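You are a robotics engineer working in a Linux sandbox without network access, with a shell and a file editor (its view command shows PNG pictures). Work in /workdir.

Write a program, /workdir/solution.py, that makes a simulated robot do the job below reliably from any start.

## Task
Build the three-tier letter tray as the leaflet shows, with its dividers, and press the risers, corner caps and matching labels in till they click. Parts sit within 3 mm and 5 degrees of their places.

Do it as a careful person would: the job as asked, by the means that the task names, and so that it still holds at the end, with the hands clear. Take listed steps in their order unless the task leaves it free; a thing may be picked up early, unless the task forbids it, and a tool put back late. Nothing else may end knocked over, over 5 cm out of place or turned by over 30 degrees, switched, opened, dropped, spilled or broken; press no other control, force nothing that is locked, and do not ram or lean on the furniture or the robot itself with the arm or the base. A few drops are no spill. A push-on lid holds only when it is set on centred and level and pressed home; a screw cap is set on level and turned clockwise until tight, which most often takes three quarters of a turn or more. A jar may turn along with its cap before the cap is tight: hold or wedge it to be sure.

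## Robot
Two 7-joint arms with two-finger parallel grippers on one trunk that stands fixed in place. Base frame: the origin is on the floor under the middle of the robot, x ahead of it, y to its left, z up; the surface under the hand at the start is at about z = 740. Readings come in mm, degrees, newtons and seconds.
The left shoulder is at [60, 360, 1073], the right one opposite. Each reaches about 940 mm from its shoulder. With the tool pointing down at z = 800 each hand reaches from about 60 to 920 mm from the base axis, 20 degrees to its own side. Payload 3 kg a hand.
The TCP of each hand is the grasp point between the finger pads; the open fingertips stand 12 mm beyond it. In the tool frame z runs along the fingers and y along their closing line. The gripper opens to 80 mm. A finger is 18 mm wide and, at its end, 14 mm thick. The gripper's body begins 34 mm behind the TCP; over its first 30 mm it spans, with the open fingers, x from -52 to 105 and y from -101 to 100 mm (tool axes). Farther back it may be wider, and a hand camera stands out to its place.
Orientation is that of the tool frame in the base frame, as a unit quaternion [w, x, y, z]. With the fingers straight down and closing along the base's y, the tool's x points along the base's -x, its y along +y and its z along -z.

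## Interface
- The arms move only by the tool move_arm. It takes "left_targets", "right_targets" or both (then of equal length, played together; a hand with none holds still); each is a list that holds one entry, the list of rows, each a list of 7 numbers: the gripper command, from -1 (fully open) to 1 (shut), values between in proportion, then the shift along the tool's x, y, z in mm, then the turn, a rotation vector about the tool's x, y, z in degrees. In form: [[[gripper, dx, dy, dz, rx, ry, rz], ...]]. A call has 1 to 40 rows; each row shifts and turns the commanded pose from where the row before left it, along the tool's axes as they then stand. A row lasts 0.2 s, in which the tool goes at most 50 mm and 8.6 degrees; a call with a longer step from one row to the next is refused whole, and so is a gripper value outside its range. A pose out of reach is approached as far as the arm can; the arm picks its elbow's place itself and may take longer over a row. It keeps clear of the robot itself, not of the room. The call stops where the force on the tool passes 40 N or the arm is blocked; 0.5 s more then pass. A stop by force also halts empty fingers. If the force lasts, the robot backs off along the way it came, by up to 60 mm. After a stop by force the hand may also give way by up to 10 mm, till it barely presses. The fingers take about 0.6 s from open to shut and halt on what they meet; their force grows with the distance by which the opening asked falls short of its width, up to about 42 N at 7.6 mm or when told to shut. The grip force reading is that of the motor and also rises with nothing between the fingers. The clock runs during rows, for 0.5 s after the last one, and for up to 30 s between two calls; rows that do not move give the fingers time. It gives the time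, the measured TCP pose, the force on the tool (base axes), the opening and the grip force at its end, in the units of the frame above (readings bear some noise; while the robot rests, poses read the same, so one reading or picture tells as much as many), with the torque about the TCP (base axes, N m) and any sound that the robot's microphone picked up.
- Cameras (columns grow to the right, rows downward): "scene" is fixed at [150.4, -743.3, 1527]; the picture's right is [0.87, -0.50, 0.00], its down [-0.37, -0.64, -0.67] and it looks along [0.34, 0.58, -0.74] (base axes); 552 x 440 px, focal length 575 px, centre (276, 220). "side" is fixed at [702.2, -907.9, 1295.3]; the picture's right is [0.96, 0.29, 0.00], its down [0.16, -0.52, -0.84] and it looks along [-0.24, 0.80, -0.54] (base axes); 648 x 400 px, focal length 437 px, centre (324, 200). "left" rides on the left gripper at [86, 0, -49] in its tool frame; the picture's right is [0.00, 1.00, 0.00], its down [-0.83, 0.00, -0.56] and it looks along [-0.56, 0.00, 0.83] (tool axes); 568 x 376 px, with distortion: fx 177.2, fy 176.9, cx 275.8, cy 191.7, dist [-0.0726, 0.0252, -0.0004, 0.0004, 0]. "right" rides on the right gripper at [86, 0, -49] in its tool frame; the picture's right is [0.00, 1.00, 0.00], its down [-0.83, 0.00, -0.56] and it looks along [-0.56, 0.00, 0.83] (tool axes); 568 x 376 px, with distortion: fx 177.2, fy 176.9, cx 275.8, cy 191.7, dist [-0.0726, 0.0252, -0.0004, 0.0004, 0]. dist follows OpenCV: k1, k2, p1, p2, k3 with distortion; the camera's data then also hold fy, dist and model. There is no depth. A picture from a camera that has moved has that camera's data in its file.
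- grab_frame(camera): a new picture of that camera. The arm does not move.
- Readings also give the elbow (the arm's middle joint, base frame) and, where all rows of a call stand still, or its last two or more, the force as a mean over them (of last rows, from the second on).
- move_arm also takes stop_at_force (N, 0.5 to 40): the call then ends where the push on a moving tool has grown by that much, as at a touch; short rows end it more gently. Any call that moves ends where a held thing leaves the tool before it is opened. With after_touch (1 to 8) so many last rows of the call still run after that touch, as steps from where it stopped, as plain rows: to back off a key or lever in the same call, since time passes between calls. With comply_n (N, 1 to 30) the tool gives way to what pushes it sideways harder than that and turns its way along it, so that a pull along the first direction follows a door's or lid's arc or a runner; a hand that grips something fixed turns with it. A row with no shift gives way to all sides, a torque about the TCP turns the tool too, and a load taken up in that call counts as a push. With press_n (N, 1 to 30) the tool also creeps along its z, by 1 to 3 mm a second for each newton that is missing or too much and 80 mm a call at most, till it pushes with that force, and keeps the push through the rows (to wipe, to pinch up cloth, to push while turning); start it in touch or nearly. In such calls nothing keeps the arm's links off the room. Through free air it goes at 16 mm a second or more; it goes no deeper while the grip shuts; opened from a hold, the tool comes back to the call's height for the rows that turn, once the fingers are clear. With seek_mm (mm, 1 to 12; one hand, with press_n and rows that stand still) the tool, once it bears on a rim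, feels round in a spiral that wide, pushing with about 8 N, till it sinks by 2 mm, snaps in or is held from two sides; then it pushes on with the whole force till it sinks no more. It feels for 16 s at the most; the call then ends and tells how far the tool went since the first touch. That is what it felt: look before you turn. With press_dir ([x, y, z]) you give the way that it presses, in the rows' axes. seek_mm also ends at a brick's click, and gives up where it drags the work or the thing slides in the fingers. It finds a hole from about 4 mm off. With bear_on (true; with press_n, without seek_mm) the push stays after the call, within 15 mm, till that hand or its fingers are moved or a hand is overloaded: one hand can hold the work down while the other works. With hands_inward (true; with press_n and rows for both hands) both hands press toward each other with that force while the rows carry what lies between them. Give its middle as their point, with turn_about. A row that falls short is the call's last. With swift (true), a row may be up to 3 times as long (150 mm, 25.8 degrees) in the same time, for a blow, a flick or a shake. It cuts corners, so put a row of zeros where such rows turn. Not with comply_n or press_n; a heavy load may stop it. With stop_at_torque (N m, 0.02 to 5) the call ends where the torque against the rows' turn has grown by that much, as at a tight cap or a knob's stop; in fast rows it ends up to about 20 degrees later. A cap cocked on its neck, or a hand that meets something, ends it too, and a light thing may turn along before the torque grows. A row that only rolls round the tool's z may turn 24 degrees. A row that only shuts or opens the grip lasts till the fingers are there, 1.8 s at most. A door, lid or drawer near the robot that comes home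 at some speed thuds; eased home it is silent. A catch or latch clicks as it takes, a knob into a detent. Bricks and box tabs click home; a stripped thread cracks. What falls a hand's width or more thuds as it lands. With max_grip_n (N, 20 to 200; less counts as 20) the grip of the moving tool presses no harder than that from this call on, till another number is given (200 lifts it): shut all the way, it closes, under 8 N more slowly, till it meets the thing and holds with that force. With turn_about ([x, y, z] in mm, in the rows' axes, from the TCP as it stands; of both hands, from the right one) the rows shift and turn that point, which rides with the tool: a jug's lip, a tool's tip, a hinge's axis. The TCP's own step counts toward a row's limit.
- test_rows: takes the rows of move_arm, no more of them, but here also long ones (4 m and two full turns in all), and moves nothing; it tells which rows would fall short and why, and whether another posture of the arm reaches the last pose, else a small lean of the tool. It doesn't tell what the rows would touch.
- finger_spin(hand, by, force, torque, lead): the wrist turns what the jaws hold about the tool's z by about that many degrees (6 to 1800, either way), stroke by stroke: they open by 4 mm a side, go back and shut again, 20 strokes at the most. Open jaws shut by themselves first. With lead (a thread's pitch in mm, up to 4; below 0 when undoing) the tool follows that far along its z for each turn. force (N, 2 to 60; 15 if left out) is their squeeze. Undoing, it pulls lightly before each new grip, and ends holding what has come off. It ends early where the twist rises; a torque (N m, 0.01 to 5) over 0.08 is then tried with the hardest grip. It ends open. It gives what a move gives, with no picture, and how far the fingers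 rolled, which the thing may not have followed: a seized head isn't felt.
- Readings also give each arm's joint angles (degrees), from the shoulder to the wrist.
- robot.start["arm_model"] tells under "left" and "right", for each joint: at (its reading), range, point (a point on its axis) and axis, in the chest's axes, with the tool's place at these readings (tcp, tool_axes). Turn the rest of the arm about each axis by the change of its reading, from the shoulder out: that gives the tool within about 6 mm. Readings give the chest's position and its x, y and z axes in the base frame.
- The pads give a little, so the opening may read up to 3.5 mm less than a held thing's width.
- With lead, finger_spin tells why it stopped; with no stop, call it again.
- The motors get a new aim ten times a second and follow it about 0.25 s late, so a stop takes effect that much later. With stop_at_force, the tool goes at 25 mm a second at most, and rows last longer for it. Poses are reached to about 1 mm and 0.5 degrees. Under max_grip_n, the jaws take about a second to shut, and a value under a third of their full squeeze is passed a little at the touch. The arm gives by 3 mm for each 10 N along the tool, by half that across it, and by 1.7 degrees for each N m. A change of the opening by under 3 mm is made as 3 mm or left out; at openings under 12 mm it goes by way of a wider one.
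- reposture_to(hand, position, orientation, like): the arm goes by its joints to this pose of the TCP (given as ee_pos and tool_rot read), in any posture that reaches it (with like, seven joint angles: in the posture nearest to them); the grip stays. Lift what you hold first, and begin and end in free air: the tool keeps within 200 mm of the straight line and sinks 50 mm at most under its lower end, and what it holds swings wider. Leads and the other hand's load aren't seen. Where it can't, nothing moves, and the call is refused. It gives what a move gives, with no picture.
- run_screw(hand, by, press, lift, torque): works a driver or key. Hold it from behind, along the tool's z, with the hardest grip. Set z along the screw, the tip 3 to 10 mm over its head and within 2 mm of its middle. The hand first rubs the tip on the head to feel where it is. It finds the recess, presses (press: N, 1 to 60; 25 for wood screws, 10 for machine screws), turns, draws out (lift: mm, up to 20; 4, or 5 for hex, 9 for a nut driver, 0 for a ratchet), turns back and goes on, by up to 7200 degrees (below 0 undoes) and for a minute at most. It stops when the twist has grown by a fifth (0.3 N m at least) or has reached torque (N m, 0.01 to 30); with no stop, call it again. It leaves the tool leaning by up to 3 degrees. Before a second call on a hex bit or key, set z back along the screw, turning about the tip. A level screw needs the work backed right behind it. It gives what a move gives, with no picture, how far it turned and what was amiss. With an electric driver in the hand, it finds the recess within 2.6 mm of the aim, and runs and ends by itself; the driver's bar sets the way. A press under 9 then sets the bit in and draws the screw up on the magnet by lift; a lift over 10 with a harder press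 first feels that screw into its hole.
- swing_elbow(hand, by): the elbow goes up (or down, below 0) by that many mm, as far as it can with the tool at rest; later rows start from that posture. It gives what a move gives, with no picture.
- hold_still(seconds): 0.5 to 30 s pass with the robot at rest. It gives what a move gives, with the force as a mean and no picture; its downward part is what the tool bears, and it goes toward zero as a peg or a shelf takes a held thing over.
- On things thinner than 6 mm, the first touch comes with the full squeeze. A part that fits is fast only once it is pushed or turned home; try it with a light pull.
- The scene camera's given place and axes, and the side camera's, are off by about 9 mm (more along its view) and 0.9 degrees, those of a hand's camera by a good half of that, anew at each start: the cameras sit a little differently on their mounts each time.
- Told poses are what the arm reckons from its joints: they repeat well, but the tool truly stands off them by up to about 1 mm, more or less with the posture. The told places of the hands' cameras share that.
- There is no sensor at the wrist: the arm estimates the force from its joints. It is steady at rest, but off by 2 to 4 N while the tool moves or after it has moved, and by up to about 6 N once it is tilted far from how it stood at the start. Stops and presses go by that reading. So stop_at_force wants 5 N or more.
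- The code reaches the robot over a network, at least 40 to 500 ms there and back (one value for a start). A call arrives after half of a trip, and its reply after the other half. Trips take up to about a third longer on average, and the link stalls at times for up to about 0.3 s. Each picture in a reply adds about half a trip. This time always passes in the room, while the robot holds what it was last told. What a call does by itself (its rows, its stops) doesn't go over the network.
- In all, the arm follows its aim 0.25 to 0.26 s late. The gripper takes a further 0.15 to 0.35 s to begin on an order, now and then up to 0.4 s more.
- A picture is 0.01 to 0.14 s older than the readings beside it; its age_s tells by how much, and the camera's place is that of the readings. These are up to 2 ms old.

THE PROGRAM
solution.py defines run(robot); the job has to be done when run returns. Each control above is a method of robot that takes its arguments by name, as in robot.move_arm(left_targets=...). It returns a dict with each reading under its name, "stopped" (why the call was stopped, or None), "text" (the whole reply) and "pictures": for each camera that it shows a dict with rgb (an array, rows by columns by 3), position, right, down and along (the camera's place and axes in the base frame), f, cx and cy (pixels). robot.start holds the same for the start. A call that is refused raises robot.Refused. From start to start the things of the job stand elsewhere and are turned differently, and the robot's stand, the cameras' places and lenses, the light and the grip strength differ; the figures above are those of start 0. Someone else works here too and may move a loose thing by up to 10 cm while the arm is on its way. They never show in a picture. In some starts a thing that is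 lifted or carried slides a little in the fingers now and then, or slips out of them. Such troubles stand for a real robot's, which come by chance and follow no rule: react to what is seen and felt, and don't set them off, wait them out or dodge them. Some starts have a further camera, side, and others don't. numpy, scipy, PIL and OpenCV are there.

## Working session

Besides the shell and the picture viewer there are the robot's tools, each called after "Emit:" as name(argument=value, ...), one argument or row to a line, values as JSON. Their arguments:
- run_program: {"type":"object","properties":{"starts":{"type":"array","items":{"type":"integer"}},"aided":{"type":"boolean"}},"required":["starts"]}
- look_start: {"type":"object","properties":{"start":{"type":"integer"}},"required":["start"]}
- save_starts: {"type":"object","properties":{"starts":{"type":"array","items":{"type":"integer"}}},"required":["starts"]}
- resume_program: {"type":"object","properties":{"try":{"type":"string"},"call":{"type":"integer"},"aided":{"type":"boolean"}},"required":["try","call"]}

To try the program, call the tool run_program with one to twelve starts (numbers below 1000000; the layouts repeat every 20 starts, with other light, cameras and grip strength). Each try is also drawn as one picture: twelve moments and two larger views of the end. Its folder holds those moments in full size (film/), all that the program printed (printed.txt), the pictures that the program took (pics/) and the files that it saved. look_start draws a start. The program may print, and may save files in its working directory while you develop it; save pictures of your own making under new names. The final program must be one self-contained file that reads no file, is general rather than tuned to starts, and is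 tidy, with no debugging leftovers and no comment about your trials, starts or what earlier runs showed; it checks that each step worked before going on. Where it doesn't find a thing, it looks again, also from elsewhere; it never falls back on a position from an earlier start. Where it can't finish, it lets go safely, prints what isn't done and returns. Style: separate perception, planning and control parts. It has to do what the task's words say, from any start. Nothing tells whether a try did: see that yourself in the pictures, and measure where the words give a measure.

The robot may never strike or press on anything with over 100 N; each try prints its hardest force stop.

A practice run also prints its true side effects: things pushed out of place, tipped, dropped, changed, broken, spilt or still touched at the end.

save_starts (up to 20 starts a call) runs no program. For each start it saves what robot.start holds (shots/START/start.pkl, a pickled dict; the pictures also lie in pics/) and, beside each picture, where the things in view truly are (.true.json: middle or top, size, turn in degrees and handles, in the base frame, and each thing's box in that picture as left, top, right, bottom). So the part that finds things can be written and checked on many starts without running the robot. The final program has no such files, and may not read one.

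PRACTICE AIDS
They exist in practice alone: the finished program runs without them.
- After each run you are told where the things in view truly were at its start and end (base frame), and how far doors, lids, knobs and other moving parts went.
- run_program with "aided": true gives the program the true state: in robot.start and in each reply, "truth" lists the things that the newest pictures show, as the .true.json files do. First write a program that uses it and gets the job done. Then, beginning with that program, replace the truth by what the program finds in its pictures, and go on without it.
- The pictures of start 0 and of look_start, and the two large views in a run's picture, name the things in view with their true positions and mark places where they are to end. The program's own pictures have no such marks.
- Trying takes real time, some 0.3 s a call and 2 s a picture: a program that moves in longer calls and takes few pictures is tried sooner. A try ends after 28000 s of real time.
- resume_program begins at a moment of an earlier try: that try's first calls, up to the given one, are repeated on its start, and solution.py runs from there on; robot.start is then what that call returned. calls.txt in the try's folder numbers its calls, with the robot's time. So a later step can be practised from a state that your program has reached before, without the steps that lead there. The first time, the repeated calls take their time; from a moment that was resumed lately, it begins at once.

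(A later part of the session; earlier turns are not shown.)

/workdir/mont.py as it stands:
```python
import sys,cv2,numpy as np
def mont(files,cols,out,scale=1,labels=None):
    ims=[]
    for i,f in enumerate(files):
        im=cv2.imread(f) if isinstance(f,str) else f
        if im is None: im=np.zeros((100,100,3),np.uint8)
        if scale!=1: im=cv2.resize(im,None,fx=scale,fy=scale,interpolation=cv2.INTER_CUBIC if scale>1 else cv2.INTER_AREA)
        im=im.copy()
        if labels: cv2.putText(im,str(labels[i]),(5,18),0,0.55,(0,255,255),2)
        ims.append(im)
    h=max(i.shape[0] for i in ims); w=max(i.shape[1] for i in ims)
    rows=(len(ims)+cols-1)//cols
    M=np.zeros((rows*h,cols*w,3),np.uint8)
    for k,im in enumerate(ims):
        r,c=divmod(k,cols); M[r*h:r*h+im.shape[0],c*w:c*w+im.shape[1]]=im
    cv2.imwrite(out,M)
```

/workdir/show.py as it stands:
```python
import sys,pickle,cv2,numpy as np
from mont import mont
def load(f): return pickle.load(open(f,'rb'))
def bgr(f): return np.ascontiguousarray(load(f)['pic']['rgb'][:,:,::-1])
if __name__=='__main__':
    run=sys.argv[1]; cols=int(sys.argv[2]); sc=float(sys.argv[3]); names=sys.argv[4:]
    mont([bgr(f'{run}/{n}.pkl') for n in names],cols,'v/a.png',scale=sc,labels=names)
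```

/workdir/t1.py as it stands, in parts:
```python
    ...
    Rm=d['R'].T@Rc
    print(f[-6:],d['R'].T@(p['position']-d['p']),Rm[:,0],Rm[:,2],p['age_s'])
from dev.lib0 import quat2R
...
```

Emit:
run_program(
  starts=[0],
  aided=true,
)

```text
start 0: the program ran to its end; ended at 94 s after 68 calls; force stops 0; side effects: none; picture: runs/004_start0/film.png
truly, at the start (base frame, mm): teal letter tray middle [540.0, -30.0, 756.0], turned -90.0 degrees; orange letter tray middle [617.0, 400.0, 755.0], turned 33.0 degrees; cream letter tray middle [451.0, -414.0, 755.0], turned -173.0 degrees; tray divider middle [578.0, 177.0, 765.0], turned 0.0 degrees; tray divider middle [578.0, -237.0, 765.0], turned 0.0 degrees; aluminium riser middle [375.0, 123.0, 777.0], turned -90.0 degrees; aluminium riser middle [375.0, -183.0, 777.0], turned -90.0 degrees; aluminium riser middle [425.0, 123.0, 777.0], turned -90.0 degrees; aluminium riser middle [425.0, -183.0, 777.0], turned -90.0 degrees; teal label tab middle [372.0, 177.0, 760.0], turned 0.0 degrees; aluminium riser middle [475.0, 123.0, 777.0], turned -90.0 degrees; aluminium riser middle [475.0, -183.0, 777.0], turned -90.0 degrees; aluminium riser middle [525.0, 123.0, 777.0], turned -90.0 degrees; aluminium riser middle [525.0, -183.0, 777.0], turned -90.0 degrees; orange label tab middle [372.0, -237.0, 760.0], turned 0.0 degrees; corner cap middle [575.0, 123.0, 756.0], turned -90.0 degrees
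truly, at the end (base frame, mm): teal letter tray middle [540.0, -30.0, 756.0], turned -90.0 degrees; orange letter tray middle [617.0, 400.0, 755.0], turned 33.0 degrees; cream letter tray middle [451.0, -414.0, 755.0], turned -173.0 degrees; tray divider middle [578.0, 177.0, 765.0], turned 0.0 degrees; tray divider middle [578.0, -237.0, 765.0], turned 0.0 degrees; aluminium riser middle [375.0, 123.0, 777.0], turned -90.0 degrees; aluminium riser middle [375.0, -183.0, 777.0], turned -90.0 degrees; aluminium riser middle [425.0, 123.0, 777.0], turned -90.0 degrees; aluminium riser middle [425.0, -183.0, 777.0], turned -90.0 degrees; teal label tab middle [372.0, 177.0, 760.0], turned 0.0 degrees; aluminium riser middle [475.0, 123.0, 777.0], turned -90.0 degrees; aluminium riser middle [475.0, -183.0, 777.0], turned -90.0 degrees; aluminium riser middle [525.0, 123.0, 777.0], turned -90.0 degrees; aluminium riser middle [525.0, -183.0, 777.0], turned -90.0 degrees; orange label tab middle [372.0, -237.0, 760.0], turned 0.0 degrees; corner cap middle [575.0, 123.0, 756.0], turned -90.0 degrees
0.6] T [0.04, -0.3, -0.17] open 80.0 0.0 None [] real 0.8
snap h3 real 0.8
{'stopped': None, 'text': 'every row is in reach', 'every row is in reach': '', 'truth': [{'name': 'teal letter tray', 'centre': [540.0, -30.0, 756.0], 'size': [194.0, 232.0, 32.0], 'yaw': -90.0, 'tilt': 0, 'foot_top_z': [740.0, 772.0]}, {'name': 'orange letter tray', 'centre': [617.0, 400.0, 755.0], 'size': [194.0, 232.0, 30.0], 'yaw': 33.0, 'tilt': 0, 'foot_top_z': [740.0, 770.0]}, {'name': 'cream letter tray', 'centre': [451.0, -414.0, 755.0], 'size': [194.0, 232.0, 30.0], 'yaw': -173.0, 'tilt': 0, 'foot_top_z': [740.0, 770.0]}, {'name': 'tray divider', 'centre': [578.0, 177.0, 765.0], 'size': [155.0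, 3.0, 38.0], 'yaw': 0.0, 'tilt': 0, 'foot_top_z': [746.0, 784.0]}, {'name': 'tray divider', 'centre': [578.0, -237.0, 765.0], 'size': [155.0, 3.0, 38.0], 'yaw': 0.0, 'tilt': 0, 'foot_top_z': [746.0, 784.0]}, {'name': 'aluminium riser', 'centre': [375.0, 123.0, 777.0], 'size': [14.0, 14.0, 61.0], 'yaw': -90.0, 'tilt': 0, 'foot_top_z': [746.0, 807.0]}, {'name': 'aluminium riser', 'centre': [375.0, -183.0, 777.0], 'size': [14.0, 14.0, 61.0], 'yaw': -90.0, 'tilt': 0, 'foot_top_z': [746.0, 807.0]}, {'name': 'aluminium riser', 'centre': [425.0, 123.0, 777.0], 'size': [14.0, 14.0, 61.0], 'yaw': -90.0, 'tilt': 0, 'foot_top_z': [746.0, 807.0]}, {'name': 'aluminium riser', 'centre': [425.0, -183.0, 777.0], 'size': [14.0, 14.0, 61.0], 'yaw': -90.0, 'tilt': 0, 'foot_top_z': [746.0, 807.0]}, {'name': 'teal label tab', 'centre': [372.0, 177.0, 760.0], 'size': [48.0, 5.0, 28.0], 'yaw': 0.0, 'tilt': 0, 'foot_top_z': [746.0, 774.0]}, {'name': 'aluminium riser', 'centre': [475.0, 123.0, 777.0], 'size': [14.0, 14.0, 61.0], 'yaw': -90.0, 'tilt': 0, 'foot_top_z': [746.0, 807.0]}, {'name': 'aluminium riser', 'centre': [475.0, -183.0, 777.0], 'size': [14.0, 14.0, 61.0], 'yaw': -90.0, 'tilt': 0, 'foot_top_z': [746.0, 807.0]}, {'name': 'aluminium riser', 'centre': [525.0, 123.0, 777.0], 'size': [14.0, 14.0, 61.0], 'yaw': -90.0, 'tilt': 0, 'foot_top_z': [746.0, 807.0]}, {'name': 'aluminium riser', 'centre': [525.0, -183.0, 777.0], 'size': [14.0, 14.0, 61.0], 'yaw': -90.0, 'tilt': 0, 'foot_top_z': [746.0, 807.0]}, {'name': 'orange label tab', 'centre': [372.0, -237.0, 760.0], 'size': [48.0, 5.0, 28.0], 'yaw': 0.0, 'tilt': 0, 'foot_top_z': [746.0, 774.0]}, {'name': 'corner cap', 'centre': [575.0, 123.0, 756.0], 'size': [18.0, 18.0, 19.0], 'yaw': -90.0, 'tilt': 0, 'foot_top_z': [746.0, 765.0]}], 'pictures':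 {}}
```

```bash
cd /workdir; grep -v snap runs/004_start0/printed.txt | cut -c1-75 | head -42; python3 show.py runs/004_start0 3 1.1 h0 h1 h2 h3 h0s h2s
```

```text
left 3 rows t=1.4 [500.3 150.  950. ] [ 0.   -0.23  0.  ] F [ 0.8 -1.6  2.6
zero rows
left 1 rows t=2.5 [499.9 149.9 949.6] [0.11 0.   0.  ] F [ 1.1 -1.9  1.3] T
left 1 rows t=3.6 [499.9 149.9 949.7] [0.11 0.   0.  ] F [ 1.2 -1.8  1.2] T
left 1 rows t=4.7 [499.9 149.9 949.7] [0.11 0.   0.  ] F [ 1.1 -1.9  1.3] T
0.3 steps y
left 1 rows t=5.8 [499.9 149.9 949.7] [0.11 0.   0.  ] F [ 1.2 -1.9  1.1] T
left 1 rows t=7.0 [500.5 150.8 949.7] [0.11 0.   0.  ] F [ 0.6 -1.   0.1] T
left 1 rows t=8.1 [500.4 150.8 949.6] [0.11 0.   0.  ] F [ 0.7 -1.   0.1] T
left 1 rows t=9.2 [500.4 150.8 949.7] [0.11 0.   0.  ] F [ 0.7 -0.9  0.2] T
left 1 rows t=10.4 [500.4 150.8 949.6] [0.11 0.   0.  ] F [ 0.7 -0.9  0.1] 
left 1 rows t=11.5 [500.1 152.  949.7] [0.11 0.   0.  ] F [ 0.8 -0.7  0. ] 
-0.3 steps y
left 1 rows t=12.6 [500.  152.  949.6] [0.11 0.   0.  ] F [ 0.7 -0.7 -0.1] 
left 1 rows t=13.8 [500.4 150.5 949.6] [0.11 0.   0.  ] F [ 0.9 -1.4 -1.5] 
left 1 rows t=14.9 [500.4 150.6 949.7] [0.11 0.   0.  ] F [ 0.9 -1.4 -1.5] 
left 1 rows t=16.0 [500.4 150.6 949.7] [0.11 0.   0.  ] F [ 0.9 -1.4 -1.5] 
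left 1 rows t=17.2 [499.8 149.8 949.7] [0.11 0.   0.  ] F [ 1.5 -0.1 -1.4] 
left 1 rows t=18.3 [499.8 149.9 949.7] [0.11 0.   0.  ] F [ 1.5  0.  -1.5] 
0.5 steps x
left 1 rows t=19.5 [499.8 149.9 949.7] [0.11 0.   0.  ] F [ 1.6  0.1 -1.5] 
left 1 rows t=20.6 [499.8 149.9 949.7] [0.11 0.   0.  ] F [ 1.7  0.  -1.5] 
left 1 rows t=21.7 [498.6 149.6 949.8] [0.11 0.   0.  ] F [ 0.6  0.9 -1.7] 
left 1 rows t=22.8 [498.6 149.7 949.8] [0.11 0.   0.  ] F [ 0.7  0.9 -1.7] 
there and back
left 2 rows t=24.2 [497.9 229.9 950.2] [-0.11  0.   -0.11] F [ 0.6 -1.7 -2.
left 2 rows t=25.5 [497.7 150.2 949.5] [0.34 0.   0.11] F [1.3 1.5 0.8] T [
left 2 rows t=26.8 [497.8 229.3 949.9] [-0.11  0.   -0.11] F [ 0.5 -0.1  0.
left 2 rows t=28.2 [498.3 149.7 949.7] [0.23 0.   0.11] F [ 1.6  2.7 -0.5] 
left 2 rows t=29.6 [498.1 229.7 949.9] [-0.11  0.   -0.11] F [ 1.4 -1.9  0.
left 2 rows t=30.9 [498.  149.1 949.3] [0.34 0.   0.  ] F [1.  0.7 1.1] T [
down in steps
left 1 rows t=32.2 [498.3 149.6 939.6] [0.11 0.   0.  ] F [0.4 1.  0.2] T [
left 1 rows t=33.3 [498.5 149.4 929.7] [0.11 0.   0.  ] F [0.  1.1 0.9] T [
left 1 rows t=34.5 [498.4 149.6 919.5] [0.11 0.   0.  ] F [-0.3  1.9  1.9] 
left 1 rows t=35.6 [497.4 149.6 909.7] [0.11 0.   0.  ] F [ 1.4  1.5 -1.3] 
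down slowly
left 10 rows t=38.5 [498.3 149.7 890.1] [0.11 0.   0.  ] F [-1.5 -0.1 -0.6]
left 10 rows t=41.5 [498.1 149.6 870. ] [0.11 0.   0.  ] F [0.2 2.2 1.1] T 
left 14 rows t=45.2 [498.1 149.7 889.6] [0.11 0.   0.  ] F [ 0.8  0.3 -1.5]
left 14 rows t=49.0 [498.  149.4 910.1] [0.11 0.   0.  ] F [ 1.   0.  -1.6]
time_s: 50.9
```

View /workdir/v/a.png

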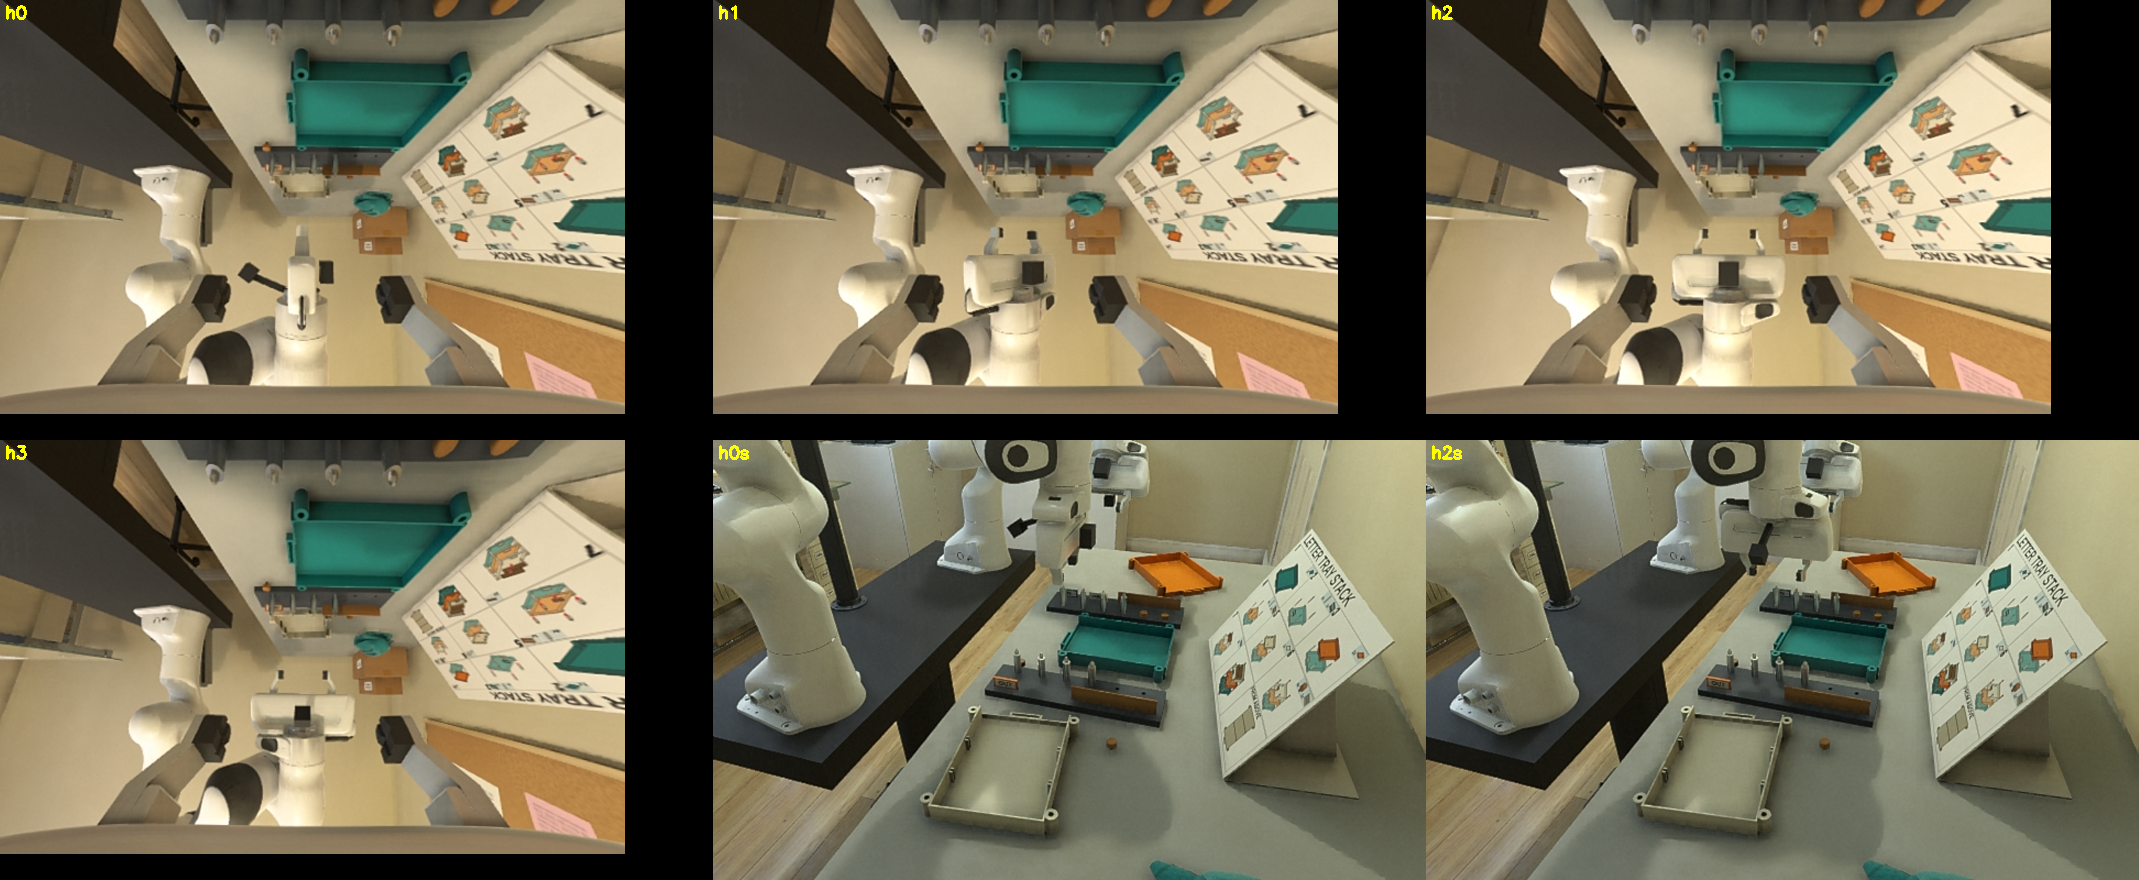

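```bash
cd /workdir; cat > geo.py <<'E'
import numpy as np,cv2,pickle
from scipy.spatial.transform import Rotation as Rot
np.set_printoptions(precision=2,suppress=True,linewidth=180)
def load(f): return pickle.load(open(f,'rb'))
class Cam:
    def __init__(s,pic,corr=None):
        s.pic=pic; s.R=np.stack([pic['right'],pic['down'],pic['along']],1).astype(float); s.p=np.array(pic['position'],float)
        u,_,vt=np.linalg.svd(s.R); s.R=u@vt
        if corr is not None:
            s.p=s.p+s.R@corr[:3]; s.R=s.R@Rot.from_rotvec(corr[3:6],degrees=True).as_matrix()
        s.fx=pic['f']; s.fy=pic.get('fy',pic['f']); s.cx=pic['cx']; s.cy=pic['cy']; s.d=np.array(pic.get('dist',np.zeros(5)),float); s.rgb=pic['rgb']
    def proj(s,P):
        q=(np.asarray(P,float)-s.p)@s.R; z=np.maximum(q[...,2],1e-3); x=q[...,0]/z; y=q[...,1]/z
        k1,k2,p1,p2,k3=s.d; r2=x*x+y*y; k=1+r2*(k1+r2*(k2+r2*k3))
        return np.stack([s.fx*(x*k+2*p1*x*y+p2*(r2+2*x*x))+s.cx, s.fy*(y*k+p1*(r2+2*y*y)+2*p2*x*y)+s.cy],-1)
    def ray(s,uv):
        K=np.array([[s.fx,0,s.cx],[0,s.fy,s.cy],[0,0,1]])
        n=cv2.undistortPointsIter(np.asarray(uv,float).reshape(-1,1,2),K,s.d,None,None,(3,50,1e-9)).reshape(-1,2)
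        d=np.c_[n,np.ones(len(n))]@s.R.T; return d/np.linalg.norm(d,axis=1)[:,None]
    def onz(s,uv,z):
        d=s.ray(uv); return s.p+d*((z-s.p[2])/d[:,2])[:,None]
def rect(cam,o,ex,ey,xr,yr,ppm=4,grid=10):
    xs=np.arange(xr[0],xr[1],1/ppm); ys=np.arange(yr[0],yr[1],1/ppm)
    P=np.array(o,float)+xs[None,:,None]*np.array(ex)+ys[:,None,None]*np.array(ey)
    uv=cam.proj(P).astype(np.float32)
    im=cv2.remap(np.ascontiguousarray(cam.rgb[:,:,::-1]),uv[...,0],uv[...,1],cv2.INTER_CUBIC)
    if grid:
        ov=im.copy()
        for x in range(int(np.ceil(xr[0]/grid))*grid,int(xr[1]),grid):
            c=int(round((x-xr[0])*ppm)); cv2.line(ov,(c,0),(c,im.shape[0]),(255,0,0) if x else (0,0,255),1)
        for y in range(int(np.ceil(yr[0]/grid))*grid,int(yr[1]),grid):
            c=int(round((y-yr[0])*ppm)); cv2.line(ov,(0,c),(im.shape[1],c),(255,0,0) if y else (0,0,255),1)
        im=cv2.addWeighted(im,0.75,ov,0.25,0)
        st=grid*int(np.ceil(36/(grid*ppm)))
        for x in range(int(np.ceil(xr[0]/st))*st,int(xr[1]),st): cv2.putText(im,str(x),(int((x-xr[0])*ppm)-8,12),0,0.38,(0,255,255),1)
        for y in range(int(np.ceil(yr[0]/st))*st,int(yr[1]),st): cv2.putText(im,str(y),(0,int((y-yr[0])*ppm)+4),0,0.38,(0,255,255),1)
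    return im
E
python3 -c "
from geo import *; from mont import mont
r='runs/004_start0/'
a=rect(Cam(load(r+'h0.pkl')['pic']),[450,-100,950],[-1,0,0],[0,0,-1],(-130,130),(-260,30),2.5,20)
b=rect(Cam(load(r+'h2.pkl')['pic']),[450,-120,950],[1,0,0],[0,0,-1],(-130,130),(-260,30),2.5,20)
c=rect(Cam(load(r+'h0s.pkl')['pic']),[450,-100,950],[-1,0,0],[0,0,-1],(-130,130),(-260,30),2.5,20)
mont([a,b,c],3,'v/a.png')
ims=[load(r+'f%d.pkl'%o)['pic']['rgb'][230:376,130:420,::-1] for o in (80,60,40,30,20,14,8,0)]
print([load(r+'f%d.pkl'%o)['open'] for o in (80,60,40,30,20,14,8,0)])
mont([np.ascontiguousarray(i) for i in ims[0:8:2]+ims[5::2]],2,'v/b.png',scale=3)
"
```

```text
[80.0, 60.0, 40.0, 29.9, 20.0, 13.9, 8.1, 0.0]
```

View /workdir/v/a.png

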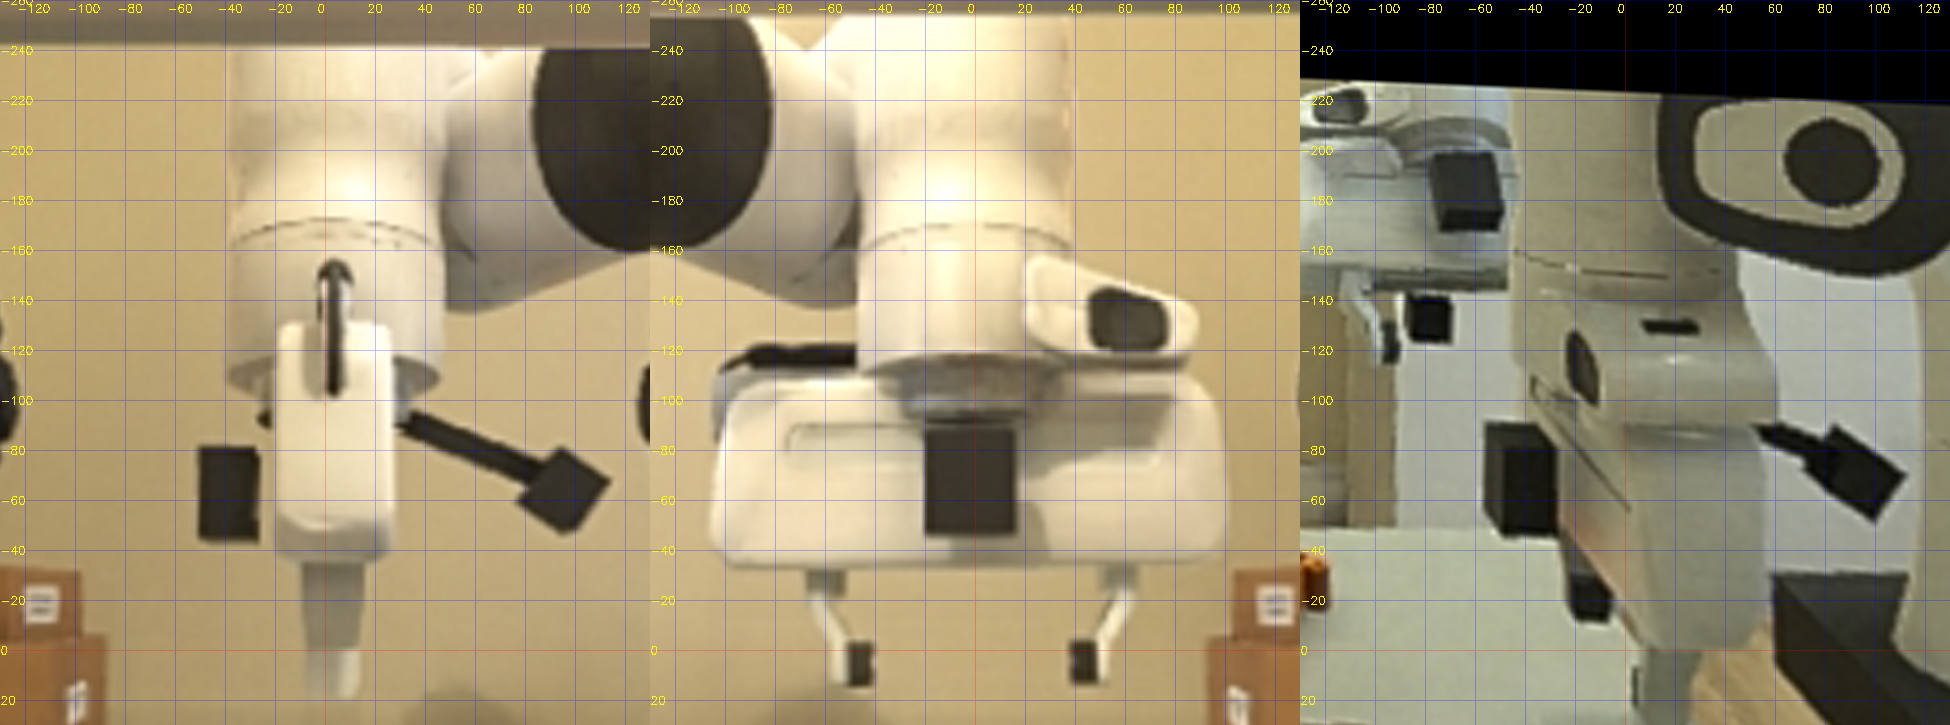

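View /workdir/v/b.png

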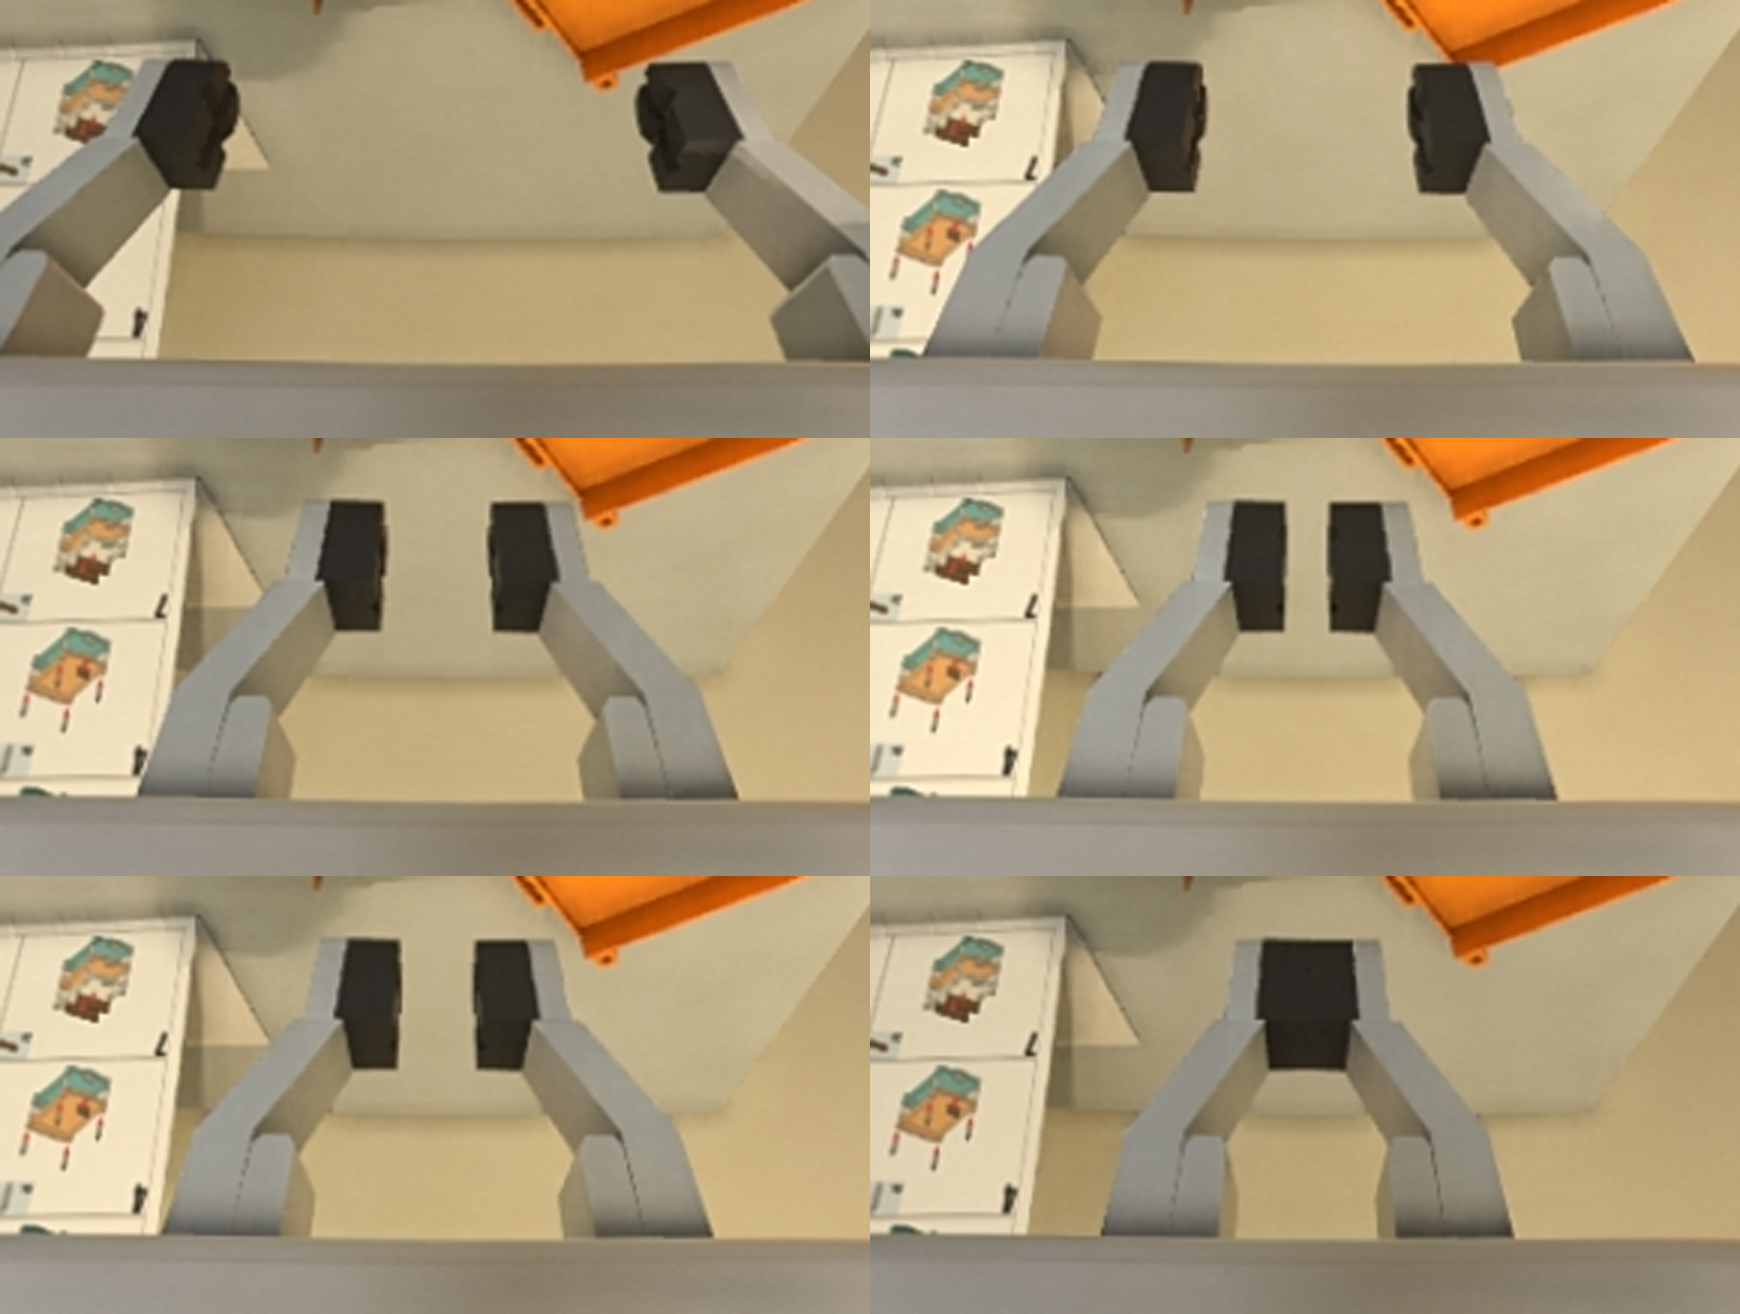

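```bash
cd /workdir
python3 -c "
from geo import *; from mont import mont
r='runs/003_start0/'
def fr(yaw):
    a=np.radians(yaw); return [np.cos(a),np.sin(a),0],[np.sin(a),-np.cos(a),0]
ex,ey=fr(-173)
a=rect(Cam(load(r+'b0.pkl')['pic']),[451,-414,770],ex,ey,(-110,110),(-130,130),4.3,10)
ex,ey=fr(-90)
b=rect(Cam(load(r+'a1.pkl')['pic']),[540,-30,772],ex,ey,(-110,110),(-130,130),4.3,10)
mont([a,b],2,'v/a.png')
"
```

```text
(no output)
```

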